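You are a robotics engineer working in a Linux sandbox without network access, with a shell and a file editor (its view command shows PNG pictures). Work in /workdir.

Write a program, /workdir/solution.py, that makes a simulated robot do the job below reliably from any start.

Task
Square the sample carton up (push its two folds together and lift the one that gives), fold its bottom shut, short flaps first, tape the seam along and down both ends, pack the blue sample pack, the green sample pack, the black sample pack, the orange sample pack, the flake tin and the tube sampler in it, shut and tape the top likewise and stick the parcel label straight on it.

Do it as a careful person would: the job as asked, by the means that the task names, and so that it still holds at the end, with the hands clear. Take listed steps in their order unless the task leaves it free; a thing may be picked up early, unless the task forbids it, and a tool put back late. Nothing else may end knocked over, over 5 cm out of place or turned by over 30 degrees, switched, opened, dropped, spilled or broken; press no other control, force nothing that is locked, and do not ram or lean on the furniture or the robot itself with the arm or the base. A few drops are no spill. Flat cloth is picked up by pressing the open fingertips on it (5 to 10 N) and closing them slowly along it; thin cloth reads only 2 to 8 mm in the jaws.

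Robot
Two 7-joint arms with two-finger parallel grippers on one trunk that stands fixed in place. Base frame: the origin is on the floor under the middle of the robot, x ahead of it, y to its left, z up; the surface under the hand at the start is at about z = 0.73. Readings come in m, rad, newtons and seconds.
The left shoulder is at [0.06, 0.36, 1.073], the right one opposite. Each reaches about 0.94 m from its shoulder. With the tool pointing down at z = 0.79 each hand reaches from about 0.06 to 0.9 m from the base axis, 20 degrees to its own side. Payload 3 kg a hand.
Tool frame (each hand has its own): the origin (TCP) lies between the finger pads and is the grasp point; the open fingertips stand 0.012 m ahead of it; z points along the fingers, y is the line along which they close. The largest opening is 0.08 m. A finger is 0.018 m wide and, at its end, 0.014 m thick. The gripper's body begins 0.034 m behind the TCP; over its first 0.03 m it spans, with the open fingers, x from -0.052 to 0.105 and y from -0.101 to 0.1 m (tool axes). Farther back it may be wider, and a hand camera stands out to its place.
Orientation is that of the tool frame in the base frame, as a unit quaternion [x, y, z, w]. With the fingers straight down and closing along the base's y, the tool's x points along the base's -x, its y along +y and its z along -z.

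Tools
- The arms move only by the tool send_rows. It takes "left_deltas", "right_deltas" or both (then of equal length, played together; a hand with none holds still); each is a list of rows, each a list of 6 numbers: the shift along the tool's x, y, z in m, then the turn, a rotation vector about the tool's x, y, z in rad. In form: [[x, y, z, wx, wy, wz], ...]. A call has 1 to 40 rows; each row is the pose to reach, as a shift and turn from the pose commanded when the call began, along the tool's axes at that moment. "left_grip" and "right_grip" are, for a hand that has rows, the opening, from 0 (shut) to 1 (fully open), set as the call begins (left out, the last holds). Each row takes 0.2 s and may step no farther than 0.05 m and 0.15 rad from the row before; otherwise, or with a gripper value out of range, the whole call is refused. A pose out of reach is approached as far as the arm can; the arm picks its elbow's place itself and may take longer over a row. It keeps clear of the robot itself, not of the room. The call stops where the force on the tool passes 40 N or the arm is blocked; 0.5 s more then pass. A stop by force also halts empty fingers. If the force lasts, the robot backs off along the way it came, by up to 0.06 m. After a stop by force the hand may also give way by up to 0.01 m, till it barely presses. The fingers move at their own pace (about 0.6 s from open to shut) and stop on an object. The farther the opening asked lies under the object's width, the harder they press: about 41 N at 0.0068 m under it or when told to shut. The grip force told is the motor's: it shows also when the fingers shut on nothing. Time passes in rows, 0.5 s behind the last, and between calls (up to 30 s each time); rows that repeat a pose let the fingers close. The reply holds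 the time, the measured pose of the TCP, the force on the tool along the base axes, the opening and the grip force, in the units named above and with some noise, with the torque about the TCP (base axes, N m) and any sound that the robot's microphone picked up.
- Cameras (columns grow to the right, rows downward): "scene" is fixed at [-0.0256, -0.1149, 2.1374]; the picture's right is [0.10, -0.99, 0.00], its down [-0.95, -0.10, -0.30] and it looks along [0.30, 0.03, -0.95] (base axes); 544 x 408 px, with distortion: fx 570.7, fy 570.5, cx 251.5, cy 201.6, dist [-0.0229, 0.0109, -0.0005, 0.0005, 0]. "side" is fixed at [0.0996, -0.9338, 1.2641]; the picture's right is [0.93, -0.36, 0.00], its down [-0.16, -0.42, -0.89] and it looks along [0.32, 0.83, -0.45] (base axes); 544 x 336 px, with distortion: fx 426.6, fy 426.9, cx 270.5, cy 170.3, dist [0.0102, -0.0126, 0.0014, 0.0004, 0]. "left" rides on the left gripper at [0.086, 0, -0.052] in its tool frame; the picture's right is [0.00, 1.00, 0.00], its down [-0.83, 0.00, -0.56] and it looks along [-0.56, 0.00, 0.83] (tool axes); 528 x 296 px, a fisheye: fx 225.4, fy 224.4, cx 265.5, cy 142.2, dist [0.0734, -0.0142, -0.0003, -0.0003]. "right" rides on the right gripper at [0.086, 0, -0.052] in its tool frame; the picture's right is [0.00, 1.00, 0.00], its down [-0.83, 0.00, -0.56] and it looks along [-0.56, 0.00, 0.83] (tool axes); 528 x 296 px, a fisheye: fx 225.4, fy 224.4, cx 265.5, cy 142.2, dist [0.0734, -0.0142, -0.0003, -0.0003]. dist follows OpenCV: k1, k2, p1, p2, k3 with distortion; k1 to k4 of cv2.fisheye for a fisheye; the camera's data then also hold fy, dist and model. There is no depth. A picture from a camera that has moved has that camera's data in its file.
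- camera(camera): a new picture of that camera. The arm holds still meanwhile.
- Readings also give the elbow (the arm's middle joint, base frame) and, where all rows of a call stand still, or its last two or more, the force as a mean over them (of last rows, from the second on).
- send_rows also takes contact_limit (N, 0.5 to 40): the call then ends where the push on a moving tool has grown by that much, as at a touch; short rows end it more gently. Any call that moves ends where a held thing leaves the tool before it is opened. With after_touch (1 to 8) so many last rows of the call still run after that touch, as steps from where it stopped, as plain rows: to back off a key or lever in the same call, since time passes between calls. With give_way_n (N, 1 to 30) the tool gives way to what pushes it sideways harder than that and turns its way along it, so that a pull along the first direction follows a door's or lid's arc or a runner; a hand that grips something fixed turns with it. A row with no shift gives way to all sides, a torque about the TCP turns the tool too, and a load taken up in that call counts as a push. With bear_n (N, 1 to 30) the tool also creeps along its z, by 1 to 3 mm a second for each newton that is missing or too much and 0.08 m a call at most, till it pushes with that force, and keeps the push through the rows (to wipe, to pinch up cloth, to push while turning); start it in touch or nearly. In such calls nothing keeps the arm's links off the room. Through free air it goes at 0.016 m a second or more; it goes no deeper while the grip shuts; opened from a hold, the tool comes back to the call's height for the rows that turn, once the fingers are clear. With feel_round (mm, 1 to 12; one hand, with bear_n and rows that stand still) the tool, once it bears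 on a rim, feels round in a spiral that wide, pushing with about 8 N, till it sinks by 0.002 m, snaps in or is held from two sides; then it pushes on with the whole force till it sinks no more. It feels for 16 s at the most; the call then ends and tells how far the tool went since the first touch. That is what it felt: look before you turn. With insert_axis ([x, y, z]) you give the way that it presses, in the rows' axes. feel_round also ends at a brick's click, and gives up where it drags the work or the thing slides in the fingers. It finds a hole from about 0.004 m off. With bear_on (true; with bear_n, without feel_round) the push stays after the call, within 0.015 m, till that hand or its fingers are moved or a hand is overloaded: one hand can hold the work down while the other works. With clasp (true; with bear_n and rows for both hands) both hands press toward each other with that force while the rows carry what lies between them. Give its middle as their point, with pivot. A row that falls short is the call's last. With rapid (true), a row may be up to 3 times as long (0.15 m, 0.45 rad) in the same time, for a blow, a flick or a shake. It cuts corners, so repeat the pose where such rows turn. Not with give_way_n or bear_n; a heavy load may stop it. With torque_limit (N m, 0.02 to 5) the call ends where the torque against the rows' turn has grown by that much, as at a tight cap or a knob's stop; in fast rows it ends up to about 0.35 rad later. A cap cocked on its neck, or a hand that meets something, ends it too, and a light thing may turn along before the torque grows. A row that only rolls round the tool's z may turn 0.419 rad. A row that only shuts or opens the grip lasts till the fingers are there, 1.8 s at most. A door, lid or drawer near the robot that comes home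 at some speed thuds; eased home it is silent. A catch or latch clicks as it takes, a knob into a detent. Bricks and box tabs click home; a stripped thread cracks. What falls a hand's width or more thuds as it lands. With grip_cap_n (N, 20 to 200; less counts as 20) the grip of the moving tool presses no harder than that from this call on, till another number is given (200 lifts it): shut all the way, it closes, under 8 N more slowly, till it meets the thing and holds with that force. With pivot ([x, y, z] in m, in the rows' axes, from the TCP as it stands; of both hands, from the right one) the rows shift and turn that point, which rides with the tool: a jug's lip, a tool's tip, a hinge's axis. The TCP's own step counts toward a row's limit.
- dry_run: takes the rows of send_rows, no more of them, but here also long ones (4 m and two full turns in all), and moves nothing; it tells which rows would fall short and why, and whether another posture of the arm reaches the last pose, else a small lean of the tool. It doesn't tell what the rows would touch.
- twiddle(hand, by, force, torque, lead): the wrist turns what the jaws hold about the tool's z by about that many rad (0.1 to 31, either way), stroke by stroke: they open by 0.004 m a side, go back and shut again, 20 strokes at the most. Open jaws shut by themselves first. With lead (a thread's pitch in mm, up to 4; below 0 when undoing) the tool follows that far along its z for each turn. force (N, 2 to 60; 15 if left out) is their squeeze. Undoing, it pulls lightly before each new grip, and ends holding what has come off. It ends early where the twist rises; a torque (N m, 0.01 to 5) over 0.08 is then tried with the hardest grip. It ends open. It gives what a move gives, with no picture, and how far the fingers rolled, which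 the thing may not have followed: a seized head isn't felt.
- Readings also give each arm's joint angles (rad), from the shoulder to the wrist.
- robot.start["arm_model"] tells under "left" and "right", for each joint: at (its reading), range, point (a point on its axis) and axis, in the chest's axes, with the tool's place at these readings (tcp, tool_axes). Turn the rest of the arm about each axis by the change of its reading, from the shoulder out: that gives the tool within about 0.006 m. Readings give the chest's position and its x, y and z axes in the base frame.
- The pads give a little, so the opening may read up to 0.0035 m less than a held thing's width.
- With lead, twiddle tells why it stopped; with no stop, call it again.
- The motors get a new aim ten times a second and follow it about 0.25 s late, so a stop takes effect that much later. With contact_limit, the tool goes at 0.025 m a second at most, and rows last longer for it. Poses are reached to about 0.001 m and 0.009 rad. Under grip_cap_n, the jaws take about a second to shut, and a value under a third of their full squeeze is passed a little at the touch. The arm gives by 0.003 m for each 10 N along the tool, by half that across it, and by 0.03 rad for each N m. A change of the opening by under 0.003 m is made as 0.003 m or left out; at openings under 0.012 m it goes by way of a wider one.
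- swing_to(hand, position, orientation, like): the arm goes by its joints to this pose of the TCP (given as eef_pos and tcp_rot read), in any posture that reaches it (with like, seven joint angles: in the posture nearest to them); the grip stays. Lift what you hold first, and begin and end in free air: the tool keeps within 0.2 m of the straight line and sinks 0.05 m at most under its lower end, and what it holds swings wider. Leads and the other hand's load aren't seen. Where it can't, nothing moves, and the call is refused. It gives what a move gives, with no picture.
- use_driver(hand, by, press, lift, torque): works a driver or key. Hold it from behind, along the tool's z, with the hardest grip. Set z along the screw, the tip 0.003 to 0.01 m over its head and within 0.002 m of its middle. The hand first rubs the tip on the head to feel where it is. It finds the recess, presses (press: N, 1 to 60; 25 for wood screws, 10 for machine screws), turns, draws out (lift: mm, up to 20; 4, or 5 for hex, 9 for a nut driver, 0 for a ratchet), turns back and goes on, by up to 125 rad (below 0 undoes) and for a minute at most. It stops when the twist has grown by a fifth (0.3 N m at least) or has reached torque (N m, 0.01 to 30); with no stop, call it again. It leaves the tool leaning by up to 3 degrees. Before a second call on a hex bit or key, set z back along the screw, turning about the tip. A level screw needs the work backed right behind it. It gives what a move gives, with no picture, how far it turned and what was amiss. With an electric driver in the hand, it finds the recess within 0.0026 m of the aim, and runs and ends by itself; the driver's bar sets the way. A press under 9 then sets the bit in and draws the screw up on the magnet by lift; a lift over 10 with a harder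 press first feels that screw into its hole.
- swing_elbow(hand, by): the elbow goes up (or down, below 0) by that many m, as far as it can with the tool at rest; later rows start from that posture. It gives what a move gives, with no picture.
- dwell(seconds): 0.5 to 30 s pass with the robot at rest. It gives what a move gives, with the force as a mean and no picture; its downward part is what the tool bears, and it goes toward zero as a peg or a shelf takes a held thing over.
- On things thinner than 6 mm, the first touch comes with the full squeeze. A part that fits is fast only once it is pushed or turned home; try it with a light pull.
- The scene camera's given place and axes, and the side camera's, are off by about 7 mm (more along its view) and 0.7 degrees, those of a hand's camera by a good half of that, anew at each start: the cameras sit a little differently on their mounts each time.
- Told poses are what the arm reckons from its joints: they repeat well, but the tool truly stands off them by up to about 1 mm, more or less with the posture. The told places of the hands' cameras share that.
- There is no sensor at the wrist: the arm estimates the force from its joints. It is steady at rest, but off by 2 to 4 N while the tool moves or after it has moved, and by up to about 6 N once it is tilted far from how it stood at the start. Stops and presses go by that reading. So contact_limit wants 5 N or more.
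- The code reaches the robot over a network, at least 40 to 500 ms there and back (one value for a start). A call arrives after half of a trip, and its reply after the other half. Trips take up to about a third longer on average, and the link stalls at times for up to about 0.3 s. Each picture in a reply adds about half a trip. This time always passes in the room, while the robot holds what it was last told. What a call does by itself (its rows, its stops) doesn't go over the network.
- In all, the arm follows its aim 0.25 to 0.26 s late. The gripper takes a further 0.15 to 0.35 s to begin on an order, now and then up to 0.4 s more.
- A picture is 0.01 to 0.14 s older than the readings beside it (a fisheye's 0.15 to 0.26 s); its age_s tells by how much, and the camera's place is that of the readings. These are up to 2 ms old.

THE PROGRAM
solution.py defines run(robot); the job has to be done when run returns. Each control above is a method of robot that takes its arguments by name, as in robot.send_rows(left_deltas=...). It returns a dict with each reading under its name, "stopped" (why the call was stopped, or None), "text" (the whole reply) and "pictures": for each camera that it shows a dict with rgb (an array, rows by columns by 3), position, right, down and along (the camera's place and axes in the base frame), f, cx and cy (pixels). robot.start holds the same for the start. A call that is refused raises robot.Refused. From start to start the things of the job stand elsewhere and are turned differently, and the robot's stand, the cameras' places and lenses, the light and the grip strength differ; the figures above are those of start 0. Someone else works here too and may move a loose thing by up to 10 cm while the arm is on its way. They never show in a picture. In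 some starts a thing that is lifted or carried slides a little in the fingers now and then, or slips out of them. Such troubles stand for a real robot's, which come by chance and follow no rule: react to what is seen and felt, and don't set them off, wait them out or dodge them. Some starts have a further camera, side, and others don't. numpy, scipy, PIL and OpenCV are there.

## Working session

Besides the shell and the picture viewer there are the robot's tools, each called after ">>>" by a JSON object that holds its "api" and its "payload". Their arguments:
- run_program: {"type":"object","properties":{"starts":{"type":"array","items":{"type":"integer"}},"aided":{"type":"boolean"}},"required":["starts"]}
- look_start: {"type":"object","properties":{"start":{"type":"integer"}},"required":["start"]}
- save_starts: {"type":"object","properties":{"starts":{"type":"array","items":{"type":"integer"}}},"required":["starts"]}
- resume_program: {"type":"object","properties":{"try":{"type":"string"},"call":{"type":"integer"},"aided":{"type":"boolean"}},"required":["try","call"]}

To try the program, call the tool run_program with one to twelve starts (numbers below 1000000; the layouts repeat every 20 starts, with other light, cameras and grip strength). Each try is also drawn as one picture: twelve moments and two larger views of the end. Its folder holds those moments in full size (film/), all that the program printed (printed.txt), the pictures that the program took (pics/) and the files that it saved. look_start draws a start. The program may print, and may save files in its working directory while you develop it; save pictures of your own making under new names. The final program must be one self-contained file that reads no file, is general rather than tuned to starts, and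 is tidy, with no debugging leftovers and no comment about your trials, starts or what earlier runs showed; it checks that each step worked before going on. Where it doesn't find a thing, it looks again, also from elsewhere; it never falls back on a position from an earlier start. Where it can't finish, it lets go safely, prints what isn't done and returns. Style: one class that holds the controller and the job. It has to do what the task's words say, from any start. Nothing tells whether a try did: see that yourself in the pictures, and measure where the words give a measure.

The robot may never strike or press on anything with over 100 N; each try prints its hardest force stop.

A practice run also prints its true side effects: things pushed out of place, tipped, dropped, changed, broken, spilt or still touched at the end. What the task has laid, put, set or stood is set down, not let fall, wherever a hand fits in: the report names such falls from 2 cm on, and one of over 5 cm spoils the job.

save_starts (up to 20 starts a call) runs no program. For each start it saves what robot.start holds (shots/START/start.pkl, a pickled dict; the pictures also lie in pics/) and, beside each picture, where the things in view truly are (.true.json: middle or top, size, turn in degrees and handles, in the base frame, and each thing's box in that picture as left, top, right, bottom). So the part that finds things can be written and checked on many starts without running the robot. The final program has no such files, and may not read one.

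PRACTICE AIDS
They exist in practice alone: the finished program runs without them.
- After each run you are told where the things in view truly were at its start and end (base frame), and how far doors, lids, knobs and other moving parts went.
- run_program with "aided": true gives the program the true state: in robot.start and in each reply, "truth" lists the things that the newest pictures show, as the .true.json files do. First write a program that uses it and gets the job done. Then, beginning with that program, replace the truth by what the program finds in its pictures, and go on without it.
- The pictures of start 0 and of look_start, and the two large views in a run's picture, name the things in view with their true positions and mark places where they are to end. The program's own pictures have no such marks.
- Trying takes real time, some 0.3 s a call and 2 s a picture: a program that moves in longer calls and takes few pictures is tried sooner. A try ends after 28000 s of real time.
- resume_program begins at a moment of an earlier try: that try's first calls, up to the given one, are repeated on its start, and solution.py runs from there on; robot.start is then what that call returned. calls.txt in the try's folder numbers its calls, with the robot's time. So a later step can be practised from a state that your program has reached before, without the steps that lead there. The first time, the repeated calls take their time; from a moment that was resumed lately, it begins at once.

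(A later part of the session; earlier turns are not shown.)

```bash
cd /workdir; sed -n 1,50p src/p1_move.py; cat src/p2_see.py src/p3_find.py
```

```text
class Packer:
    """The controller of the two arms, and the job that they do."""

    def __init__(self, robot):
        self.robot = robot
        self.troubles = (RuntimeError, robot.Refused)
        self.reading = dict(robot.start)
        self.aim = {hand: self.pose(hand) for hand in HANDS}
        chest, axes = np.array(robot.start['chest position']), np.array(robot.start['chest axes'])
        self.arms = {hand: dict(at=np.array(model['at']), range=np.array(model['range']),
                                point=chest + model['point'] @ axes, axis=unit(model['axis'] @ axes),
                                tcp=chest + model['tcp'] @ axes, tool=(model['tool_axes'] @ axes).T)
                     for hand, model in robot.start['arm_model'].items() if hand in HANDS}
        self.mount = {hand: np.zeros(6) for hand in HANDS}
        self.table_hue = {}
        self.things = {'table': level_block(0.6, 0, 0, TABLE - 0.1, (2, 3, 0.1))[None],
                       'stand': level_block(0, 0, 0, TABLE, (0.35, 1, 0.025))[None]}
        self.places, self.goods, self.held = {}, {}, {}
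        self.carton = self.former = self.views = self.wrist_roll = self.way_back = None
        self.seat, self.untaped, self.strength, self.sounds = SEAT, set(LEGS), 0, ''
        self.alarmed = self.gun_out = False
        self.stowed = set()

    # ------------------------------------------------------------------ readings

    def pose(self, hand):
        return vec(*self.reading[hand + '_eef_pos']), Rotation.from_quat(self.reading[hand + '_tcp_rot']).as_matrix()

    def force(self, hand):
        return vec(*self.reading[hand + '_ft_force'])

    def opening(self, hand):
        return self.reading[hand + '_opening']

    def joints(self, hand):
        return vec(*self.reading[hand + '_joint angles'])

    def call(self, control, **arguments):
        reply = getattr(self.robot, control)(**arguments)
        self.reading.update(reply)
        self.sounds += reply.get('text', '').partition('heard:')[2].partition('\n')[0]
        return reply

    # ------------------------------------------------------------------ planning

    def forward(self, hand, postures):
        """For each posture: the tool's place and axes, and a point on each joint's axis with that axis."""
        arm = self.arms[hand]
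        turn, shift, points, lines = np.tile(np.eye(3), (len(postures), 1, 1)), np.zeros((len(postures), 3)), [], []
        for point, axis, angle in zip(arm['point'], arm['axis'], (postures - arm['at']).T[..., None, None]):
    # ------------------------------------------------------------------ seeing

    def read_picture(self, name, picture):
        """A picture with its colours told from the table top's, and a mask of what is free to see."""
        rgb = cv2.GaussianBlur(picture['rgb'].astype(np.float32), (0, 0), 0.6)
        log = np.log(rgb + 8)
        hue = np.dstack([log[..., 0] - log[..., 1], log[..., 2] - log[..., 1]])
        rows, columns = np.indices(hue.shape[:2])
        free = np.ones(hue.shape[:2], bool)
        if name in HANDS:
            aside, below = np.abs(columns - picture['cx']), rows - picture['cy']
            fingers = (below > 0.26 * picture['f']) & (aside > (self.opening(name) - 0.01) * 4.8 * picture['f'])
            if self.reading[name + '_grip_force'] > 1.5 and self.opening(name) > 0.04:
                fingers |= (below > -0.2 * picture['f']) & (aside < 0.42 * picture['f'])
            free = ~fingers & (np.hypot(aside, below) < 1.12 * picture['f'])
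        green = free & (np.abs(hue - (-0.16, -0.11)) < (0.11, 0.13)).all(2) & (rgb[..., 1] > 45)
        if green.mean() > 0.06 or name not in self.table_hue:
            self.table_hue[name] = np.median(hue[green], 0) if green.any() else vec(-0.16, -0.11)
        level = np.median(rgb[..., 1][green]) if green.any() else 110
        return dict(picture, name=name, free=free, hue=(hue - self.table_hue[name]).astype(np.float32),
                    light=log[..., 1] - np.float32(np.log(level + 8)))

    def camera_pose(self, view, mount=None):
        """A camera's place and axes, put right by what is known of how it sits on its mount."""
        mount = self.mount.get(view['name'], np.zeros(6)) if mount is None else mount
        axes = np.column_stack([view['right'], view['down'], view['along']])
        return view['position'] + axes @ mount[:3], axes @ Rotation.from_rotvec(mount[3:]).as_matrix()

    def project(self, view, points, mount=None):
        eye, axes = self.camera_pose(view, mount)
        x, y, z = np.moveaxis((points - eye) @ axes, -1, 0)
        k = view['dist']
        if view.get('model') == 'fisheye':
            radius = np.hypot(x, y) + 1e-12
            angle = np.minimum(np.arctan2(radius, z), 1.5)
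            scale = angle * np.polyval([*k[3::-1], 1], angle ** 2) / radius
        else:
            z = np.maximum(z, 0.01)
            scale = np.polyval([k[1], k[0], 1], (x * x + y * y) / z ** 2) / z
        return np.stack([view['cx'] + view['f'] * x * scale, view['cy'] + view['fy'] * y * scale], -1)

    @staticmethod
    def sample(image, pixels):
        flat = pixels.reshape(-1, pixels.shape[-2], 2).astype(np.float32)
        values = cv2.remap(image.astype(np.float32), flat, None, cv2.INTER_LINEAR)
        return values.reshape(pixels.shape[:-1] + image.shape[2:])

    def values_at(self, views, measure, points):
        """A measure of the pictures at points in the room, and whether any picture shows them."""
        total = seen = 0
        for view in views:
            pixels = self.project(view, points)
            free = self.sample(view['free'], pixels) > 0.99
            total, seen = total + free * self.sample(measure(view), pixels), seen + free
        return total / np.maximum(seen, 1), seen > 0

    @staticmethod
    def hued(view, hue, spread):
        return np.exp(-((view['hue'] - np.float32(hue)) ** 2).sum(2) / (2 * spread ** 2))

    def brown(self, view):
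        """1 on card, wood and all that is redder, 0 on the table top."""
        return np.clip(view['hue'] @ vec(*CARD_HUE) / (vec(*CARD_HUE) ** 2).sum(), 0, 1.2)

    def search(self, views, measure, height, size, around, reach, yaws, step=0.003, rim=0.012, taken=()):
        """The place and turn at which a level rectangle holds most of a measure, and its rim least, away from places taken."""
        span = np.arange(0, reach + np.hypot(*size[:2]) / 2 + rim, step)
        span = np.r_[-span[:0:-1], span]
        grid = np.stack(np.broadcast_arrays(around[0] + span, around[1] + span[:, None], height), -1)
        values, seen = self.values_at(views, measure, grid)
        layers = np.dstack([values * seen, seen]).astype(np.float32)
        inner = tuple(2 * int(s / step / 2) + 1 for s in size[:2])
        outer = tuple(n + 2 * int(round(rim / step)) for n in inner)
        middle, best = len(span) // 2, (-np.inf, None)
        for yaw in yaws:
            turned = cv2.warpAffine(layers, cv2.getRotationMatrix2D((middle, middle), yaw, 1), layers.shape[:2])
            inside = cv2.boxFilter(turned, -1, inner, normalize=False)
            border = cv2.boxFilter(turned, -1, outer, normalize=False) - inside
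            score = inside[..., 0] / np.prod(inner) - border[..., 0] / np.maximum(border[..., 1], 1)
            score[np.hypot(span, span[:, None]) > reach] = -np.inf
            places = around[:2] + heading(yaw)[:2] * span[:, None] + heading(yaw + 90)[:2] * span[:, None, None]
            for place in taken:
                score[np.linalg.norm(places - place[:2], axis=2) < 0.04] = -np.inf
            if score.max() > best[0]:
                best = (score.max(), vec(*places.reshape(-1, 2)[score.argmax()], yaw))
        return best

    def outline_points(self, view, blocks, mount, spacing):
        """Points on the blocks' outline in a view: block, place in it, pixel, and the way out there."""
        owners, places, runs = [], [], []
        for owner, halves in enumerate(blocks[:, 4]):
            for axis in np.flatnonzero(halves > spacing / 2):
                count = int(2 * halves[axis] / spacing)
                edge = [(t, a, b) for t in (2 * np.arange(count) + 1) / count - 1 for a in (-1, 1) for b in (-1, 1)]
                places.append(np.roll(edge, axis, 1))
                owners += [owner] * len(edge)
                runs += [blocks[owner, 1 + axis]] * len(edge)
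        owners, places, runs = np.array(owners), np.vstack(places), np.array(runs)
        points = self.block_points(blocks, owners, places)
        eye = self.camera_pose(view, mount)[0]
        aside = np.cross(unit(points - eye), runs)
        slanted = np.linalg.norm(aside, axis=1) > 0.3
        aside = unit(aside + 1e-9)
        one, other = (meets(eye, points + aside * gap - eye, blocks) for gap in (0.0002, -0.0002))
        aside *= np.where(one, -1, 1)[:, None]
        keep = slanted & (one != other) & ~meets(eye, points + aside * 0.007 - eye, blocks)
        pixels, ahead, beside = (self.project(view, (points + shift)[keep], mount)
                                 for shift in (0, runs * 0.001, aside * 0.001))
        out = unit(ahead - pixels + 1e-12) @ [[0, 1], [-1, 0]]
        out *= np.sign(((beside - pixels) * out).sum(1, keepdims=True))
        return owners[keep], places[keep], pixels, out

    @staticmethod
    def block_points(blocks, owners, places):
        return blocks[owners, 0] + np.einsum('ni,nij->nj', places * blocks[owners, 4], blocks[owners, 1:4])

    def edge_offsets(self, view, image, pixels, out, reach):
        """How far out from each pixel the image steps down, how high the step is, and if it can be seen."""
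        offsets = np.arange(-reach - 2, reach + 2.01, 0.5)
        lines = pixels[:, None] + offsets[:, None] * out[:, None]
        sideways = (out @ [[0, 1], [-1, 0]])[:, None]
        profile, bright = (np.mean([self.sample(layer, lines + sideways * s) for s in (-1.2, 0, 1.2)], 0)
                           for layer in (image, np.exp(view['light'])))
        free = self.sample(view['free'], lines).min(1) > 0.99
        steps, sharp = (sum(line[:, 4 - k:-4 - k] - line[:, 4 + k:len(offsets) - 4 + k] for k in (1, 2, 3, 4)) / 4
                        for line in (profile, profile * bright))
        offsets = offsets[4:-4]
        peak = (steps * np.exp(-(offsets / reach) ** 2 / 2)).argmax(1)
        near = np.abs(offsets - offsets[peak, None]) < 1.6
        # Hue alone puts an edge too far toward its darker side; weighted by brightness it does not.
        weights = near * (np.maximum(sharp - 0.6 * (sharp * near).max(1, keepdims=True), 0) + 1e-6)
        return weights @ offsets / weights.sum(1), (steps * near).max(1), free

    def fit(self, views, measure, shape, start, spread, reaches=(8, 5, 3, 2), spacing=0.008, calibrate=False):
        """Fit the outline of shape(*values) to the edges of a measure of the pictures.

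        Gives the values, and the share of the outline in view that lies on such an edge.
        With calibrate, the cameras' seats on their mounts are fitted too.
        """
        names = sorted({view['name'] for view in views})
        count = len(start)
        prior = np.concatenate([start] + [np.zeros(6) if calibrate else self.mount[name] for name in names])
        spread = np.r_[spread, [0.003, 0.003, 0.007, 0.006, 0.006, 0.006] * len(names) * calibrate]
        values, images, share = prior.copy(), [measure(view) for view in views], 0

        def mount(view, trial):
            return trial[count:].reshape(-1, 6)[names.index(view['name'])]

        for reach in reaches:
            blocks, found, shown = shape(*values[:count]), [], 0
            for view, image in zip(views, images):
                owners, places, pixels, out = self.outline_points(view, blocks, mount(view, values), spacing)
                if len(owners):
                    offsets, heights, free = self.edge_offsets(view, image, pixels, out, reach)
                    good = free & (heights > 0.2)
                    shown += free.sum()
                    found.append((view, owners[good], places[good], (pixels + offsets[:, None] * out)[good], out[good]))
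            if sum(len(entry[1]) for entry in found) < 6:
                return values[:count], 0

            def misses(trial):
                blocks = shape(*trial[:count])
                return np.concatenate([((self.project(view, self.block_points(blocks, owners, places), mount(view, trial))
                                         - edge) * out).sum(1) for view, owners, places, edge, out in found])

            miss = misses(values)
            nudges = np.eye(len(spread), len(values)) * spread[:, None] * 0.01
            slopes = np.column_stack([misses(values + nudge) - miss for nudge in nudges]) * 100
            away, change = (values - prior)[:len(spread)] / spread, np.zeros(len(spread))
            for width in np.geomspace(reach, max(reach / 5, 0.5), 6):
                weighted = slopes.T / (1 + ((miss + slopes @ change) / width) ** 2) ** 2
                change = -np.linalg.solve(weighted @ slopes + np.eye(len(spread)), weighted @ miss + away)
            values[:len(spread)] += change * spread
            share = (np.abs(miss + slopes @ change) < 1.2).sum() / max(shown, 1)
        if calibrate:
            self.mount.update(zip(names, values[count:].reshape(-1, 6)))
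        return values[:count], share


    def seek(self, views, measure, shape, start, reach, turns, step=0.01):
        """Shift and turn shape(x, y, yaw, ...) to where a measure is highest within its outline and lowest without."""
        span = np.arange(-reach, reach + 1e-6, step)
        shifts = np.array([(x, y, 0) for x in span for y in span if np.hypot(x, y) <= reach + 1e-6])
        scores = np.zeros((len(turns), len(shifts)))
        for view, (row, turn) in product(views, enumerate(turns)):
            blocks = shape(*start[:2], start[2] + turn, *start[3:])
            owners, places, _, out = self.outline_points(view, blocks, None, 0.025)
            if len(owners):
                pixels = self.project(view, self.block_points(blocks, owners, places) + shifts[:, None])
                for gap in (-6, -2.5, 2.5, 6):
                    free = self.sample(view['free'], pixels + out * gap) * self.sample(view['free'], pixels - out * gap)
                    scores[row] -= np.sign(gap) * (free * self.sample(measure(view), pixels + out * gap)).mean(1)
        row, column = np.unravel_index(scores.argmax(), scores.shape)
        return start + np.r_[shifts[column, :2], turns[row], np.zeros(len(start) - 3)]

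    # ------------------------------------------------------------------ finding things

    @staticmethod
    def painted(view, *paints):
        """1 where the nearest of the known colours is one of these."""
        if 'paints' not in view:
            apart = (np.dstack([view['hue'], view['light']])[:, :, None] - np.float32([*PAINTS.values()])) * (1, 1, 0.25)
            nearness = np.exp(-(apart ** 2).sum(3) / 0.03) + 1e-30
            view['paints'] = dict(zip(PAINTS, np.moveaxis(nearness / nearness.sum(2, keepdims=True), 2, 0)))
        return sum(view['paints'][paint] for paint in set(paints))

    def foreign(self, view):
        """1 on whatever has neither the table top's colour nor that of wood and card."""
        return 1 - np.maximum(self.hued(view, CARD_HUE, 0.13), self.hued(view, (0, 0), 0.07))

    def red(self, view):
        return np.clip((view['hue'][..., 0] - 0.45) / 0.3, 0, 1) * np.clip((view['hue'][..., 1] + 0.35) / 0.2, 0, 1)

    def white(self, view):
        return np.clip(view['light'] / 0.4, 0, 1.2) * self.hued(view, WHITE_HUE, 0.2)

    def picture(self, hand):
        return self.read_picture(hand, self.call('camera', camera=hand)['pictures'][hand])

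    def look(self, targets, azimuths, tilt, distance):
        """Views of a target for each hand that has one, from the first side that is well within reach (mirrored for the right hand)."""
        def build(azimuth):
            return {hand: [viewpoint(target, azimuth * OUTWARD[hand][1], tilt, distance)] for hand, target in targets.items()}

        self.begin(build, zip(azimuths), 0.08)
        return [self.picture(hand) for hand in targets]

    def find_flat_carton(self, views, around, reach):
        """Middle of the lower long wall and the turn toward the fold that gives, or None."""
        size = (LENGTH + WIDTH + CARD, WALL + 2 * FLAP)
        score, (x, y, yaw) = self.search(views, self.brown, TABLE + 0.008, size, around, reach, range(0, 180, 3), 0.005, 0.015)
        if score < 0.45:
            return None
        # The slit between the upper flaps lies nearer to the fold that stays.
        slits = np.array([[[vec(x, y, TABLE + 0.008) + spin(Z, yaw + turn) @ (along, across, 0)
                            for across in np.r_[-0.12:-0.06:0.005, 0.06:0.12:0.005]]
                           for along in np.arange(-0.05, -0.02, 0.001)] for turn in (0, 180)])
        light = self.values_at(views, lambda view: view['light'], slits)[0].mean(2)
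        yaw += 180 * (light.min(1) - np.median(light, 1)).argmin()
        return vec(*(vec(x, y, 0) - heading(yaw) * WIDTH / 2)[:2], wrap(yaw), 2)

    def find_board(self, views, around):
        def covered(view):
            return 1 - self.hued(view, (0, 0), 0.1)

        guess = self.search(views, covered, TABLE + BOARD[2], BOARD, around, 0.15, range(0, 180, 3), 0.005, 0.015)[1]
        return self.fit(views, covered, flat_blocks(TABLE, BOARD), guess, (0.005, 0.005, 3), (5, 3, 2))[0]

    def find_goods(self, views, item, around, reach, foot=None):
        """Place and turn of one of the goods and the height that it lies at, or None. With a foot, it has to be in the carton.

        Down there it is harder to make out, and green in the shade looks like the table top.
        """
        name, size, paint, least, _ = item
        sure, paints = 0.7 if foot and name in self.stowed else 1, (paint, 'table') if foot and paint == 'green' else (paint,)

        def looks(view):
            return self.painted(view, *paints, 'white') + self.painted(view, *paints) * 0.15 / least * (paint != 'white')

        taken = [place for other, place in self.goods.items() if other != name and place is not None]
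        score, guess = self.search(views, looks, (foot or TABLE + BOARD[2]) + size[2], size, around, reach, range(0, 180, 5),
                                   rim=0.009, taken=taken)
        on_board, in_carton = (meets(vec(*guess[:2], 1), -Z[None], flat_blocks(TABLE, outline)(*middle[:3]))[0]
                               for outline, middle in ((BOARD, self.places['board']), ((LENGTH, WIDTH, WALL), self.carton)))
        if in_carton != bool(foot):
            return None
        foot = foot or TABLE + BOARD[2] * on_board
        place, share = self.fit(views, self.foreign, flat_blocks(foot, size), guess, (0.005, 0.005, 4), (4, 3, 2), 0.005)
        top = vec(*place[:2], foot + size[2]) + np.array(list(product(*np.outer(size[:2], np.linspace(-0.45, 0.45, 12)), [0]))) @ spin(Z, -place[2])
        marked = self.values_at(views, lambda view: self.painted(view, *paints), top)[0].mean()
        self.note(name, place, score, share, marked)
        return np.r_[place, foot] if score > 0.58 * sure and share > 0.45 * sure and marked > least * sure else None

    def find_gun(self, views, around, reach):
        """Place of the red disc on the tape gun's roll and the gun's turn, or None."""
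        score, guess = self.search(views, self.red, GUN_LEVEL + 0.023, (0.055, 0.055), around, reach, (0,), rim=0.02)
        guess = self.seek(views, self.red, gun_blocks, guess, 0.005, range(-180, 180, 6), 0.005)
        place, share = self.fit(views, self.red, gun_blocks, guess, (0.01, 0.01, 5), (6, 4, 3, 2), 0.006)
        self.note('gun', place, score, share)
        return place if score > 0.4 and share > 0.4 else None

    def find_label(self, views, around, reach, height=FEEDER, yaw=0):
        """Place of the label's middle and its turn, or None."""
        score, guess = self.search(views, self.white, TABLE + height, LABEL, around, reach, yaw + np.arange(-45, 46, 3))
        place, share = self.fit(views, self.white, flat_blocks(TABLE + height, (*LABEL, 0.0004)), guess,
                                (0.005, 0.005, 4), (4, 3, 2), 0.005)
        self.note('label', place, score, share)
        return place if score > 0.4 and share > 0.4 else None

    def find_leaflet(self, views, around):
        guess = self.seek(views, self.white, leaflet_blocks, vec(*around[:2], 0), 0.15, range(-20, 21, 4), 0.0125)
        return self.fit(views, self.white, leaflet_blocks, guess, (0.02, 0.02, 5), (6, 4, 3), 0.015)[0]

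    def note(self, *items):
        pass
```

```bash
cd /workdir; cat src/p4_job.py
```

```text
    # ------------------------------------------------------------------ surveying

    def survey(self):
        """Find the flat carton, fit the hand cameras' seats on its outline, and find what stands around it."""
        for ahead in (0.47, 0.38, 0.58):
            self.approach({hand: [(vec(ahead, 0, 1.23) + OUTWARD[hand] * 0.22, lean(X, 15, -X))] for hand in HANDS}, 0.08)
            above = [self.picture(hand) for hand in HANDS]
            guess = self.find_flat_carton(above, vec(ahead + 0.08, -0.05), 0.3)
            if guess is None:
                continue
            middle = vec(*guess[:2], TABLE) + heading(guess[2]) * WIDTH / 2
            views = self.look({hand: middle + OUTWARD[hand] * 0.27 for hand in HANDS}, (180, 150, 120, 90), 0, 0.3)
            views += self.look(dict.fromkeys(HANDS, middle), (98, 125), 0, 0.42)
            carton, share = self.fit(views, self.brown, carton_shape, guess, (0.02, 0.02, 5, 0.01), (9, 6, 4, 3, 2, 2), calibrate=True)
            self.note('flat', carton, share, self.mount)
            self.places = {'board': self.find_board(above[:1] + views[:1], middle + Y * 0.3),
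                           'gun': self.find_gun(views[1::2], middle - Y * 0.25, 0.2),
                           'label': self.find_label(above[1:] + views[1:2], middle - Y * 0.42, 0.2)}
            if share > 0.6 and all(place is not None for place in self.places.values()):
                self.places['leaflet'] = self.find_leaflet(above, vec(self.places['board'][0] + 0.225, middle[1] + 0.05))
                self.note(self.places)
                self.carton = self.former = carton
                return self.mark_things()

    def mark_things(self):
        """Put blocks round the things that the arms have to keep clear of."""
        label = self.places['label']
        self.things.update(board=flat_blocks(TABLE, (*BOARD[:2], 0.04))(*self.places['board']),
                           feeder=flat_blocks(TABLE, (0.14, 0.12, FEEDER))(*(label + heading(label[2]) * 0.02)),
                           leaflet=leaflet_blocks(*self.places['leaflet'], 0.15))
        self.mark_gun()

    def mark_gun(self):
        gun = self.places['gun']
        roll = [level_block(*gun[:2], gun[2] + turn, TABLE, (0.102, 0.06, 0.055)) for turn in (0, 60, 120)]
        self.things['gun'] = np.array([*roll, level_block(*(gun - spin(Z, gun[2]) @ (0.04, 0.026, 0))[:2], gun[2], TABLE, (0.3, 0.04, 0.045))])

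    def rate_places(self, stages, places, bar=-3, laden=False):
        """The room that the stages leave at each place. Places that come under the bar are not followed up."""
        plans, room, kept = [stages(place) for place in places], np.ones(len(places)), np.arange(len(places))
        while kept.size and (options := [next(plans[index], None) for index in kept])[0]:
            room[kept] = np.minimum(room[kept], self.least_rooms(sum(options, []), laden=laden).reshape(len(kept), -1).max(1))
            kept = kept[room[kept] > bar]
        return room

    def choose_place(self, rate, near, margin, best=None, most=-1):
        """The nearest place with a margin that is rated as having room enough, else the roomiest, if it beats the best so far."""
        board, gun = self.places['board'], self.places['gun']
        grid = np.array([*product(board[0] + np.arange(-0.075, 0.08, 0.025), np.arange(board[1] - 0.21, gun[1] + 0.14, -0.025), range(-20, 95, 10))])
        grid = grid[np.argsort(np.linalg.norm(wrap(grid - near, 180) * (1, 1, 0.002), axis=1))]
        places = grid[[margin(place) > 0 and self.clearance(placed(FOOTPRINT, place)).min() > 0.02 for place in grid]]
        for first in range(0, len(places), 24):
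            if most < 0.6:
                room = np.minimum(rate(places[first:first + 24], most), 0.6)
                if room.max() > most:
                    best, most = places[first + room.argmax()], room.max() + 0.02
        self.note('places', len(places), best, most)
        if best is None:
            raise RuntimeError('there is no room for the carton')
        return best

    def off_gun(self, place):
        """How far the carton at a place stays from where the hand comes down on the gun."""
        return placed(FOOTPRINT, place)[:, 1].min() - self.places['gun'][1] - (0.09 if 'gun home' in self.places else 0.115)

    def off_goods(self, place):
        """How far its spread flaps stay from where the hand comes down on the goods."""
        return self.places['board'][1] - 0.165 - placed(WINGS, place)[:, 1].max()

    # ------------------------------------------------------------------ watching the carton

    def carton_axes(self):
        """The middle of the standing carton's rim, and the directions along and across its seam."""
        return axes_at(self.carton, self.carton[RIM])

    def expect(self, part, value):
        """The next moves are to change the carton so; the next look tells whether they did."""
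        self.former, self.carton = self.carton, self.carton.copy()
        self.carton[part] = value

    def fit_carton(self, views, guess, turns=range(-24, 25, 6), loose=1):
        """Fit the carton where it is expected and, if it is loose and not there, wherever it may have been moved."""
        folds = (3, 10, 10, 10, 10, 1e-6) if len(guess) > RIM else (8 if guess[CORNER] > 5 else 0.01,)
        fit = partial(self.fit, views, self.brown, carton_shape, spread=np.r_[vec(0.01, 0.01, 4) * loose, folds], reaches=(10, 6, 4, 3, 2))
        fits = [fit(guess)]
        if fits[0][1] < 0.6 and loose == 1:
            fits.append(fit(self.seek(views, self.brown, carton_shape, guess, 0.13, turns)))
        self.note('carton', *[part for pair in fits for part in pair])
        return max(fits, key=itemgetter(1))

    def see_carton(self):
        """Look at the carton with the empty hands, and from other sides if it is not made out."""
        hands = [hand for hand in HANDS if hand not in self.held]
        for attempt in range(3):
            middle = carton_shape(*self.carton)[:, 0].mean(0)
            self.views = self.look(dict.fromkeys(hands, middle), (120, 90, 150, 60)[attempt:], 0, 0.38 + 0.03 * attempt)
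            values, share = self.fit_carton(self.views, self.carton, range(-90, 90, 6))
            rivals = [self.former] * (self.former is not self.carton)
            if share < 0.7 and len(self.carton) < RIM:
                rivals += [np.r_[self.carton[:3], corner] for corner in range(10, 100, 20)]
            for guess in rivals:
                other, rival = self.fit_carton(self.views, guess)
                values, share = (other, rival) if rival > share + 0.05 else (values, share)
            if share > 0.45:
                self.carton = self.former = values
                return
        raise RuntimeError('the carton was not found')

    def confirm_carton(self, hands):
        """Just before the hands come down: a look from where they are, in case the carton has been moved.

        From so near it is easily mistaken, so after an alarm the look from farther off has the last word.
        """
        self.views = [self.picture(hand) for hand in hands]
        values, share = self.fit_carton(self.views, self.carton, loose=0.03)
        if share < 0.7:
            other, rival = self.fit_carton(self.views, self.carton)
            if rival > max(0.5, share + 0.15):
                values, share = other, rival
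        moved = np.linalg.norm(values[:2] - self.carton[:2]) > 0.012
        self.alarmed = moved and not self.alarmed
        if self.alarmed:
            self.expect(slice(3), values[:3])
            raise RuntimeError('the carton has been moved')
        return values if share > 0.6 and not moved else self.carton

    # ------------------------------------------------------------------ setting the carton up

    def make_room(self):
        """Slide the lying carton, if need be, till the hands fit in at both folds. Tells which hand pushes, and its tilt."""
        def gap(lying, points):
            return self.clearance(placed(points, lying)).min()

        def best(places, enough, least):
            return self.rank(lambda *variant: {hand: way[:1] + way[2:-3:4] + way[-3:] for hand, way in squaring_plan(*variant).items()},
                             product(places, HANDS[::-1], (12, -12)), enough, least)[0]

        for least in (0.2, 0.2, 0, -0.3):
            if gap(self.carton, FINGER_ROOM[:9 if self.carton[CORNER] > 20 else None]) > 0.001:
                with suppress(RuntimeError):
                    return best([self.carton], 0.25, least)[1:]
            places = [slid(np.r_[self.carton[:3], 2], *slide) for slide in SLIDES]
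            self.drag(best([place for place in places if gap(place, FLAT_ROOM) > 0.003], 0.5, -0.5)[0])
        raise RuntimeError('there is no room at the folds')

    def drag(self, goal):
        """Press the carton flat with both hands and slide it to the goal."""
        plan = self.begin(partial(drag_plan, self.carton, goal), zip(range(0, 360, 90)), 0.048)
        self.confirm_carton(HANDS)
        self.expect(slice(3), goal[:3])
        self.move(portion(plan, 1, 2), step=0.02)
        for hand in HANDS:
            self.bear(hand, 8)
        self.move({hand: [shifted(pose, self.aim[hand][0] - way[1][0]) for pose in way[2:-1]] for hand, way in plan.items()},
                  step=0.006, turn=0.04, rest=1)
        self.move(portion(plan, -1), step=0.015)
        self.see_carton()

    def square_up(self):
        """Push the folds together, lift the one that gives, and bend the creases on till the carton stays square."""
        pusher, tilt = self.make_room()
        stop, along, plan = OTHER[pusher], heading(self.carton[2]), squaring_plan(self.carton, pusher, tilt)
        self.approach(plan, {pusher: 0, stop: 0.064})
        self.confirm_carton(HANDS)
        self.move(portion(plan, 1, 2), rest=1)
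        if self.move(portion(plan, 2, 3), step=0.006, contact_limit=7):
            raise RuntimeError('something lies beside a fold')
        self.expect(CORNER, 40)
        self.move(portion(plan, 3, 4), step=0.004, rest=1)
        self.move(portion(plan, 4, -2), step=0.008)
        self.move({pusher: plan[pusher][-2:-1]}, step=0.002, contact_limit=18)
        self.bear(pusher, 24)
        top = plan[stop][-2]
        self.move({stop: [shifted(self.aim[stop], Z * height - along * 0.011) for height in (0.004, 0.03)]}, step=0.01)
        self.move({stop: [shifted(top, Z * 0.03 - along * back) for back in (0.19, 0)]})
        self.move({stop: [shifted(top, Z * 0.003)]}, 0 if round(along[0]) else None, 0.006)
        self.bear(stop, 14)
        self.move({pusher: [shifted(self.aim[pusher], Z * 0.01 + along * 0.01), plan[pusher][-1]]})
        self.carton[:2] = (top[0] + along * 0.017)[:2]
        self.overbend(stop)

    def overbend(self, hand):
        """With the fingertips on the upper wall, bend the carton on as far as it goes, and let it spring back."""
        def pose(angle, lift):
            return shifted(start, upright @ (heading(angle) - heading(99)) * WIDTH + Z * lift)

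        start, upright, eased = self.aim[hand], np.column_stack([heading(self.carton[2]), Z, 0 * Z]), 0.003
        self.expect(CORNER, 90)
        self.move({hand: [pose(106, 0.0015), pose(113, eased)]}, step=0.008)
        for angle in (121, 129, 138):
            eased += max(self.force(hand)[2] - 19, 0) * 0.0003
            self.move({hand: [pose(angle, eased)]}, step=0.008)
        self.call('dwell', seconds=10)
        self.move({hand: [pose(angle, eased + lift) for angle, lift in ((128, 0.001), (120, 0.002), (110, 0.004), (100, 0.007), (100, 0.057))]}, step=0.01)
        self.see_carton()

    def stand_up(self):
        """Stand the squared carton on its top flaps, where its bottom flaps are within reach."""
        best = self.rank(lambda *pinch: portion(stand_up_plan(self.carton, self.carton, *pinch), 0, 5), PINCHES, 0.6)
        pinches = [(*pinch, flip) for pinch in best for flip in (180, 0)]
        goal = self.choose_place(partial(self.rate_places, partial(bottom_stages, self.carton, pinches)), vec(*self.carton[:2], 20), self.off_gun)
        (hand, way), = self.begin(partial(stand_up_plan, self.carton, goal), pinches, 0.032).items()
        self.confirm_carton([hand])
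        self.move({hand: way[1:2]})
        self.move({hand: way[2:3]}, step=0.015, rest=1)
        if self.squeeze(hand, 0) < 0.001:
            raise RuntimeError('the flap was not caught')
        self.carton = vec(*goal, 90, 0, 0, 0, 0, HIGH_RIM)
        self.carry({hand: way[2:-1]}, step=0.025, turn=0.1)
        self.move({hand: way[-1:]}, step=0.008, rest=1)
        self.squeeze(hand, 0.032)
        self.shift(hand, -self.aim[hand][1][:, 2] * 0.05)
        self.see_carton()

    # ------------------------------------------------------------------ folding

    def work(self, works, seconds=0.5, angle=None, goal=None, slow=0.008):
        """Both hands do one of the works astride the carton and stay so long. The flaps should then rest at the angle.

        With a goal, the hands slide the carton there before they leave.
        """
        places = [self.carton[:3].copy()] if goal is None else slide_places(self.carton, goal)
        build = partial(work_plan, self.carton[RIM], places)
        flaps, opening, points, leave = work = self.rank(build, product(works, (0, 180)), 0.3)[0][0] if works[1:] else works[0]
        plan = self.begin(partial(build, work), zip((0, 180)), opening)
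        self.confirm_carton(HANDS)
        self.expect(flaps, angle or self.carton[flaps])
        for first, last, step in ((1, 2, 0.02), (2, 6, 0.008), (6, 8, slow), (8, None, 0.008)):
            self.move(portion(portion(plan, 0, len(points)), first, last), step=step)
        self.call('dwell', seconds=seconds)
        self.carton[:3] = places[-1]
        self.move(portion(plan, len(points), -len(leave)), step=0.008, turn=0.05, rest=1)
        self.move(portion(plan, -len(leave)), step=0.025)
        self.see_carton()

    def face_carton(self):
        """Count the carton's turn from the end that is now the far one. Tells whether the ends have changed places."""
        swapped = abs(wrap(self.carton[2] - 40)) > 90
        self.carton[2] = wrap(self.carton[2] - 40, 180) + 40
        if swapped and len(self.untaped & ENDS) == 1:
            self.untaped ^= ENDS
        return swapped

    def slide_for(self, stages, holds, margin=lambda place: 1, laden=False):
        """Slide the standing carton by one of the holds to where the stages are within reach, unless it is about as well off here."""
        def slide(place):
            yield work_plans(self.carton[RIM], slide_places(here, place), *holds)

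        def rate(places, bar):
            room = self.rate_places(stages, places, bar, laden)
            room[room > bar] = np.minimum(room[room > bar], self.rate_places(slide, places[room > bar]) + 0.2)
            return room

        for slides in range(4):
            self.face_carton()
            here = self.carton[:3].copy()
            room = self.rate_places(stages, [here], laden=laden)[0] + 0.15 * (1 + slides) if margin(here) > -0.015 else -1
            goal = self.choose_place(rate, here, margin, here, room)
            if goal is here and room > -0.5:
                return
            if goal is not here:
                self.work(holds, goal=goal)
        raise RuntimeError('the carton did not come within reach')

    def bend_flaps(self, work, seconds, angle, slow=0.008):
        """Do a work on the flaps while the long ones are spread."""
        self.slide_for(partial(work_stages, self.carton[RIM], [work]), OPEN_HOLDS)
        self.work([work], seconds, angle, slow=slow)

    def spread_long_flaps(self):
        self.work([SPREAD_LONG], 1, -58)

    def spread_short_flaps(self):
        self.bend_flaps(SPREAD_SHORT, 1, -58)

    def fold_short_flaps(self):
        """Bend the short flaps of the empty carton in so far that they stay down."""
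        self.bend_flaps(FOLD_SHORT, 10, 80)

    def fold_long_flaps(self):
        """Where the long flaps meet the edges of the short ones, these slip down only if they are given time."""
        self.bend_flaps(FOLD_LONG, 10, 45, 0.00035)

    def fold_top(self):
        """Fold the short flaps in, and hold them down on the goods while the long ones go over them."""
        self.things['board'] = flat_blocks(TABLE, BOARD)(*self.places['board'])
        if self.carton[SHORT].max() > 0:
            self.spread_long_flaps()
        self.slide_for(top_stages, OPEN_HOLDS)
        rim, along, across = self.carton_axes()
        end, side, holder = self.rank(partial(folding_plan, rim, along, across), FOLDS)[0]
        self.approach(folding_plan(rim, along, across, end, side, holder), 0.048)
        self.confirm_carton(HANDS)
        plan = short_flap_plan(rim, along, end, holder)
        self.move(portion(plan, 1, 2), step=0.02)
        self.move(portion(plan, 2), step=0.008)
        self.carton[SHORT] = 55
        self.call('dwell', seconds=8)
        self.expect(LONG, 45)
        for hand, way, grip, step, force in long_flap_stages(rim, along, across, end, side, holder):
            self.move({hand: way}, grip, step)
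            if force:
                self.bear(hand, force)
        self.call('dwell', seconds=10)
        self.move(astride(rim, across * side * OUTWARD[holder][1], FOLD_LONG[3]), step=0.02)
        self.see_carton()
```

```bash
cd /workdir; cat src/p4b_tape.py src/p6_run.py
```

```text
    # ------------------------------------------------------------------ taping

    def see_gun(self):
        """Look at the tape gun from over its handle, and from farther off if it is not there. Gives its place."""
        for _ in range(4):
            known = self.places['gun']
            self.approach({'right': raised('right', gun_grip(known), 0.13, 0.05)}, 0.048)
            place = self.find_gun([self.picture('right')], known, 0.13)
            if place is None:
                place = self.find_gun(self.look({'right': gun_grip(known)[0]}, (180, 150, 210), 0, 0.45), known, 0.35)
            if place is not None:
                self.places['gun'] = place
                self.mark_gun()
                if np.linalg.norm(gun_grip(place)[0] - gun_grip(known)[0]) < 0.015:
                    return place
        raise RuntimeError('the tape gun was not found')

    def close_on_gun(self, way):
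        self.move({'right': way[:1]}, step=0.015, rest=1)
        if self.move({'right': way[1:]}, step=0.005, contact_limit=8) or abs(self.squeeze('right', 0) - 0.022) > 0.004:
            raise RuntimeError('the tape gun was not caught')

    def best_for_gun(self, places):
        """The first of the places where the hand fits over the gun's handle, or else the roomiest."""
        del self.things['gun']
        best, = self.rank(lambda place: {'right': gun_taking(place)}, zip(places), 0.4, -9)[0]
        self.mark_gun()
        return best

    def draw_gun(self, place, goal):
        """Draw the tape gun over the table by the top of its handle."""
        way = self.begin(lambda pitch: {'right': [gun_nip(spot, pitch, height) for spot, height in ((place, 0.035), (place, 0), (goal, 0), (goal, 0.05))]},
                         zip((0, 20)), enough=0.3)['right']
        self.close_on_gun(way[:2])
        self.move({'right': way[2:3]}, step=0.005, turn=0.04, rest=1)
        self.places['gun'] = goal
        self.squeeze('right', 0.048)
        self.move({'right': way[3:]})

    def take_gun(self):
        """Take the tape gun by its handle and lift it. Its home is where it lay, or as near to that as the hand fits in."""
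        place = self.see_gun()
        if self.off_gun(self.carton) < -0.03 and not self.gun_out:
            raise RuntimeError('the tape gun lies too near the carton')
        if np.linalg.norm(place[:2] - self.places.get('gun home', 0 * X)[:2]) > 0.02 and not self.gun_out:
            self.places['gun home'] = self.best_for_gun(place + GUN_SHIFTS)
        if self.best_for_gun([place, self.places['gun home']]) is not place:
            self.draw_gun(place, self.places['gun home'])
            place = self.see_gun()
        self.close_on_gun(gun_taking(place))
        self.held['right'], self.gun_out = 'gun', True
        del self.things['gun']
        self.move({'right': raised('right', gun_grip(place), 0.05)}, step=0.01)
        self.move({'right': raised('right', gun_grip(place), 0.1, 0.2, 0.35)}, step=0.03)

    def see_droop(self):
        """In a weak grip the gun's nose sinks. Its handle then comes nearer to the camera and looks wider."""
        view, (place, axes) = self.picture('right'), self.pose('right')
        lines = place + np.array([[[back, aside, 0] for aside in np.arange(-0.05, 0.05, 0.0005)] for back in (0.045, 0.06)]) @ axes.T
        width = 0.0005 * self.sample(self.red(view), self.project(view, lines)).sum(1).min()
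        if width < 0.015:
            del self.held['right']
            raise RuntimeError('the tape gun is not in the hand')
        self.note('droop', width, 31 * (1 - 0.027 / width))
        self.seat = carried(SEAT, GRIP, spin(Y, -31 * (1 - 0.027 / width)), 0) if width > 0.03 else SEAT

    def put_gun_back(self):
        """Lay the tape gun at its home, unless it is there. If it has slipped out of the hand, fetch it first."""
        if not self.gun_out:
            return
        if 'right' not in self.held:
            self.take_gun()
        way = raised('right', gun_grip(self.places['gun home']), 0.35, 0.2, 0.1, 0.03, 0.005, -0.002)
        self.approach({'right': way[:3]})
        self.move({'right': way[1:4]}, step=0.02, rest=2)
        self.move({'right': way[4:]}, step=0.0016, contact_limit=7)
        self.release('right', 0.048)
        self.shift('right', heading(self.places['gun home'][2]) * -0.005)
        self.shift('right', Z * 0.045)
        self.places['gun'], self.gun_out = self.places['gun home'], False
        self.mark_gun()

    def lean_on(self, plan, holds):
        """The left hand goes over the carton, to come down in one of the ways that leave room for the gun. Gives the low pose."""
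        return self.begin(lambda *hold: {'left': plan(*hold)['left'][:2]}, self.rank(plan, holds), 0.078)['left'][1]

    def hold_shut(self, low, angles):
        """The left fingers follow the long flaps down through these angles: fingers that slid on them would drag the carton."""
        for angle in np.radians(angles):
            width = WIDTH - 2 * (0.068 * np.sin(angle) - CARD * np.cos(angle))
            self.move({'left': [shifted(low, Z * (0.068 * np.cos(angle) - 0.002))]}, width, 0.015)
        self.bear('left', 22)

    def see_seam(self):
        """Tell from the left hand's picture, as it holds the flaps shut, just where the seam runs."""
        views = [self.picture('left')]
        self.expect(slice(4, 8), 90)
        rim, along, across = self.carton_axes()
        ends, part = np.array(list(product(np.arange(-0.015, 0.0151, 0.0005), repeat=2))), np.linspace(0, 1, 45)[:, None]
        lines = rim + Z * CARD + along * (part - 0.5) * 0.21 + across * (ends @ np.c_[1 - part, part].T)[..., None]
        light = self.values_at(views, lambda view: view['light'] - cv2.blur(view['light'], (9, 9)), lines)[0].mean(1)
        near, far = ends[light.argmin()]
        self.note('seam', self.carton, near, far, light.min())
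        if light.min() < -0.06:
            self.carton[:3] += (*across[:2] * (near + far) / 2, np.degrees((far - near) / 0.21))
        self.note('seam', self.carton)

    def stand_back(self, away):
        self.move({'left': leaving(self.aim['left'], away)})
        self.park('left')

    def roll(self, points, step=0.006, leg=None, sound='rip'):
        """Take the gun through points of its stroke. A leg of the taping counts as done once its sound is heard."""
        rim, along, _ = self.carton_axes()
        self.sounds = ''
        self.move({'right': stroke(rim, along, points, self.seat)}, step=step, turn=0.04)
        if sound in self.sounds:
            self.untaped.discard(leg)
        return sound in self.sounds

    def feel_roller(self):
        """Touch a flap beside the seam with the roller, to learn how far it stands out of the hand."""
        rim, along, across = self.carton_axes()
        high, low = stroke(rim - across * 0.045, along, [(0.095, 0.034, 80), (0.095, -0.006, 80)], self.seat)
        self.move({'right': [shifted(high, Z * 0.03), high]}, step=0.02, rest=3)
        free = self.force('right')[2]
        if not self.move({'right': [low]}, step=0.002, contact_limit=6):
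            raise RuntimeError('the roller did not meet the carton')
        height = self.pose('right')[0][2] - low[0][2] - 0.006 + (self.force('right')[2] - free) * 0.00005
        self.note('roller', height - CARD - 0.0125)
        self.seat = shifted(self.seat, X * (CARD + 0.0125 - height))
        self.roll([(0.12, 0.04, 85), (0.155, 0.03, 88)], 0.02)

    def roll_on_wall(self, points, leg):
        """Come up to an end wall, press on it and roll along it. Till the tape is heard to run, go again a little deeper."""
        for deeper in (0, 0.004, 0.004):
            if deeper:
                self.roll([(points[0][0], *points[-1][1:])])
                self.carton[:2] -= heading(self.carton[2])[:2] * np.sign(points[0][0]) * deeper
            self.roll(points[:1], 0.012)
            self.roll(points[1:2], 0.004)
            self.roll(points[2:], 0.006, leg)
            if leg not in self.untaped:
                return

    def turn_round(self):
        """Slide the carton round by half a turn, so that its near end becomes the far one."""
        def has_room(goal):
            return min(self.clearance(placed(FOOTPRINT, place)).min() for place in slide_places(self.carton, goal)[1:]) > 0.012

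        def build(goal, hold, flip):
            return work_plan(self.carton[RIM], slide_places(self.carton, goal), hold, flip)

        for _ in range(7):
            if self.face_carton():
                return
            goals = filter(has_room, self.carton[:3] + CARTON_SHIFTS + Z * 45)
            self.work(TOP_HOLDS, goal=self.rank(build, product(goals, TOP_HOLDS, (0, 180)), 0.4)[0][0])
        raise RuntimeError('the carton did not turn round')

    def tape_seam(self):
        """Run the tape up the far end, along the seam and down the near end while the left hand steadies the carton.

        At the near end the wall pries the gun out of the jaws: the weaker they are, the flatter it has to be held.
        """
        if self.untaped - {'cut'} == {'near end'}:
            self.turn_round()
        pitch = np.interp(self.strength, (22, 25, 29), (17, 24, 38)) if 'near end' in self.untaped else 38
        self.slide_for(partial(taping_stages, self.carton[RIM], pitch), TOP_HOLDS, self.off_gun, True)
        self.take_gun()
        rim, along, across = self.carton_axes()
        self.approach(whole_stroke(rim, along, pitch))
        self.see_droop()
        low = self.lean_on(partial(far_end_plan, rim, along), FAR_END_HOLDS)
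        self.confirm_carton(['left'])
        self.hold_shut(low, range(40, 90, 8))
        self.see_seam()
        self.feel_roller()
        self.roll_on_wall(FAR_END[1:4], 'far end')
        self.roll(FAR_END[4:7], 0.003)
        self.roll(FAR_END[7:])
        self.stand_back(across - along * 0.7)
        self.roll(SEAM, 0.006, 'seam')
        self.hold_shut(self.lean_on(partial(near_end_plan, *self.carton_axes()[:2], pitch), NEAR_END_HOLDS), (60, 88))
        self.roll(NEAR_EDGE, 0.003)
        self.roll_on_wall(near_end(pitch), 'near end')
        for point in CUT:
            if self.roll([point], 0.006, 'cut', 'snap'):
                break
        for point, step in zip(GUN_AWAY, (0.01, 0.025)):
            self.roll([point], step, 'cut', 'snap')
        self.stand_back(across)
        self.put_gun_back()
        self.see_carton()

    def sees_tape(self):
        """Whether the last views show the tape along the seam: where it does not gleam, it is less blue than the card."""
        rim, along, across = self.carton_axes()
        grid = rim + Z * CARD + along * np.linspace(-0.1, 0.1, 21)[:, None, None] + across * vec(-0.05, -0.01, 0.01, 0.05)[:, None]
        tints = [self.sample(view['hue'][..., 1], self.project(view, grid)) @ (0.5, -0.5, -0.5, 0.5) for view in self.views]
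        self.note('tape', np.max(tints, 0).round(2))
        return np.percentile(np.max(tints, 0), 70) > 0.15

    def is_taped(self):
        return not self.untaped and self.sees_tape()

    # ------------------------------------------------------------------ turning over

    def turn_over(self):
        """Slide the carton round till its long walls face the hands, clasp it between them and roll it over."""
        self.slide_for(turning_stages, TOP_HOLDS, lambda place: 31 - abs(place[2]))
        foot, _, across = axes_at(self.carton, 0)
        plan, clasp = turn_over_plan(foot, across * np.sign(across[1])), dict(bear_n=10, clasp=True)
        self.approach(plan, 0.056)
        self.confirm_carton(HANDS)
        self.move(portion(plan, 1, 3), step=0.02)
        self.move(portion(plan, 3, 4), step=0.004, rest=10, **clasp)
        self.carry(portion(plan, 3, 5), step=0.006, **clasp)
        self.carry(portion(plan, 4, -3), step=0.015, turn=0.08, **clasp)
        self.move(portion(plan, -3, -2), step=0.005, rest=1, **clasp)
        self.move(portion(plan, -2, -1), step=0.01)
        self.move(portion(plan, -1))
        self.see_carton()
        if not self.sees_tape():
            self.carton[4:] = 0, 0, 0, 0, LOW_RIM
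            self.untaped = set(LEGS)

    # ------------------------------------------------------------------ the job

    def steps(self):
        """Each step of the job: its name, how it is done, and how to tell that it worked."""
        def flaps_between(flaps, low, high):
            return lambda: low < self.carton[flaps].min() and self.carton[flaps].max() < high

        return [
            ('finding the things', self.survey, lambda: self.carton is not None),
            ('squaring the carton up', self.square_up, lambda: self.carton[CORNER] > 75),
            ('standing it up', self.stand_up, lambda: len(self.carton) > RIM),
            ('spreading the long bottom flaps', self.spread_long_flaps, flaps_between(LONG, -135, -25)),
            ('folding the short bottom flaps', self.fold_short_flaps, flaps_between(SHORT, 45, 135)),
            ('folding the long bottom flaps', self.fold_long_flaps, flaps_between(LONG, 25, 135)),
            ('taping the bottom', self.tape_seam, self.is_taped),
            ('turning the carton over', self.turn_over, lambda: self.carton[RIM] < WALL + FLAP / 2),
            ('spreading the long top flaps', self.spread_long_flaps, flaps_between(LONG, -135, -25)),
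            ('spreading the short top flaps', self.spread_short_flaps, flaps_between(SHORT, -135, -25)),
            *((f'packing the {name}', partial(self.pack, index), partial(self.is_packed, index)) for index, (name, *_) in enumerate(GOODS)),
            ('shutting the top', self.fold_top, flaps_between(LONG, 25, 135)),
            ('taping the top', self.tape_seam, self.is_taped),
            ('laying the label on', self.lay_label, lambda: self.label_on_carton() is not None),
            ('pressing the label down straight', self.press_label, self.is_labelled)]

    def back_off(self):
        """Bring the hands clear, one after the other lest they lift the carton, and put the gun back. An idle hand opens."""
        self.aim = {hand: self.pose(hand) for hand in HANDS}
        for hand, pose in list(self.aim.items()):
            away = unit((pose[0] - self.aim[OTHER[hand]][0]) * (1, 1, 0)) * 0.008 - pose[1][:, 2] * 0.015
            with suppress(*self.troubles):
                self.move({hand: raised(hand, shifted(pose, away), 0, 0.06)}, None if hand in self.held else min(self.opening(hand) + 0.015, 0.08), 0.01)
        for action in (self.put_gun_back, *(partial(self.park, hand) for hand in HANDS)):
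            with suppress(*self.troubles):
                action()

    def let_go(self):
        """Set down what a hand still holds where it was taken."""
        for hand in [hand for hand, thing in self.held.items() if thing != 'gun']:
            self.move(portion(self.approach({hand: self.way_back}), 1), step=0.005, contact_limit=7)
            self.release(hand, min(self.opening(hand) + 0.015, 0.08))

    def attempt(self, name, step, worked):
        """Do a step till it has worked. After a trouble, back off and look at the carton anew."""
        for _ in range(4):
            try:
                self.put_gun_back()
                step()
            except self.troubles as trouble:
                print(f'Trouble in {name}: {trouble}')
                self.note('TROUBLE', name, trouble)
                self.back_off()
                if self.carton is not None:
                    with suppress(*self.troubles):
                        self.see_carton()
            with suppress(*self.troubles):
                if worked():
                    return True
        return False

    def run(self):
        steps = self.steps()
        while steps and self.attempt(*steps[0]):
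            del steps[0]
        with suppress(*self.troubles):
            self.let_go()
        self.back_off()
        print('Not done: ' + ', '.join(name for name, *_ in steps) if steps else 'The parcel is packed, taped and labelled.')
```

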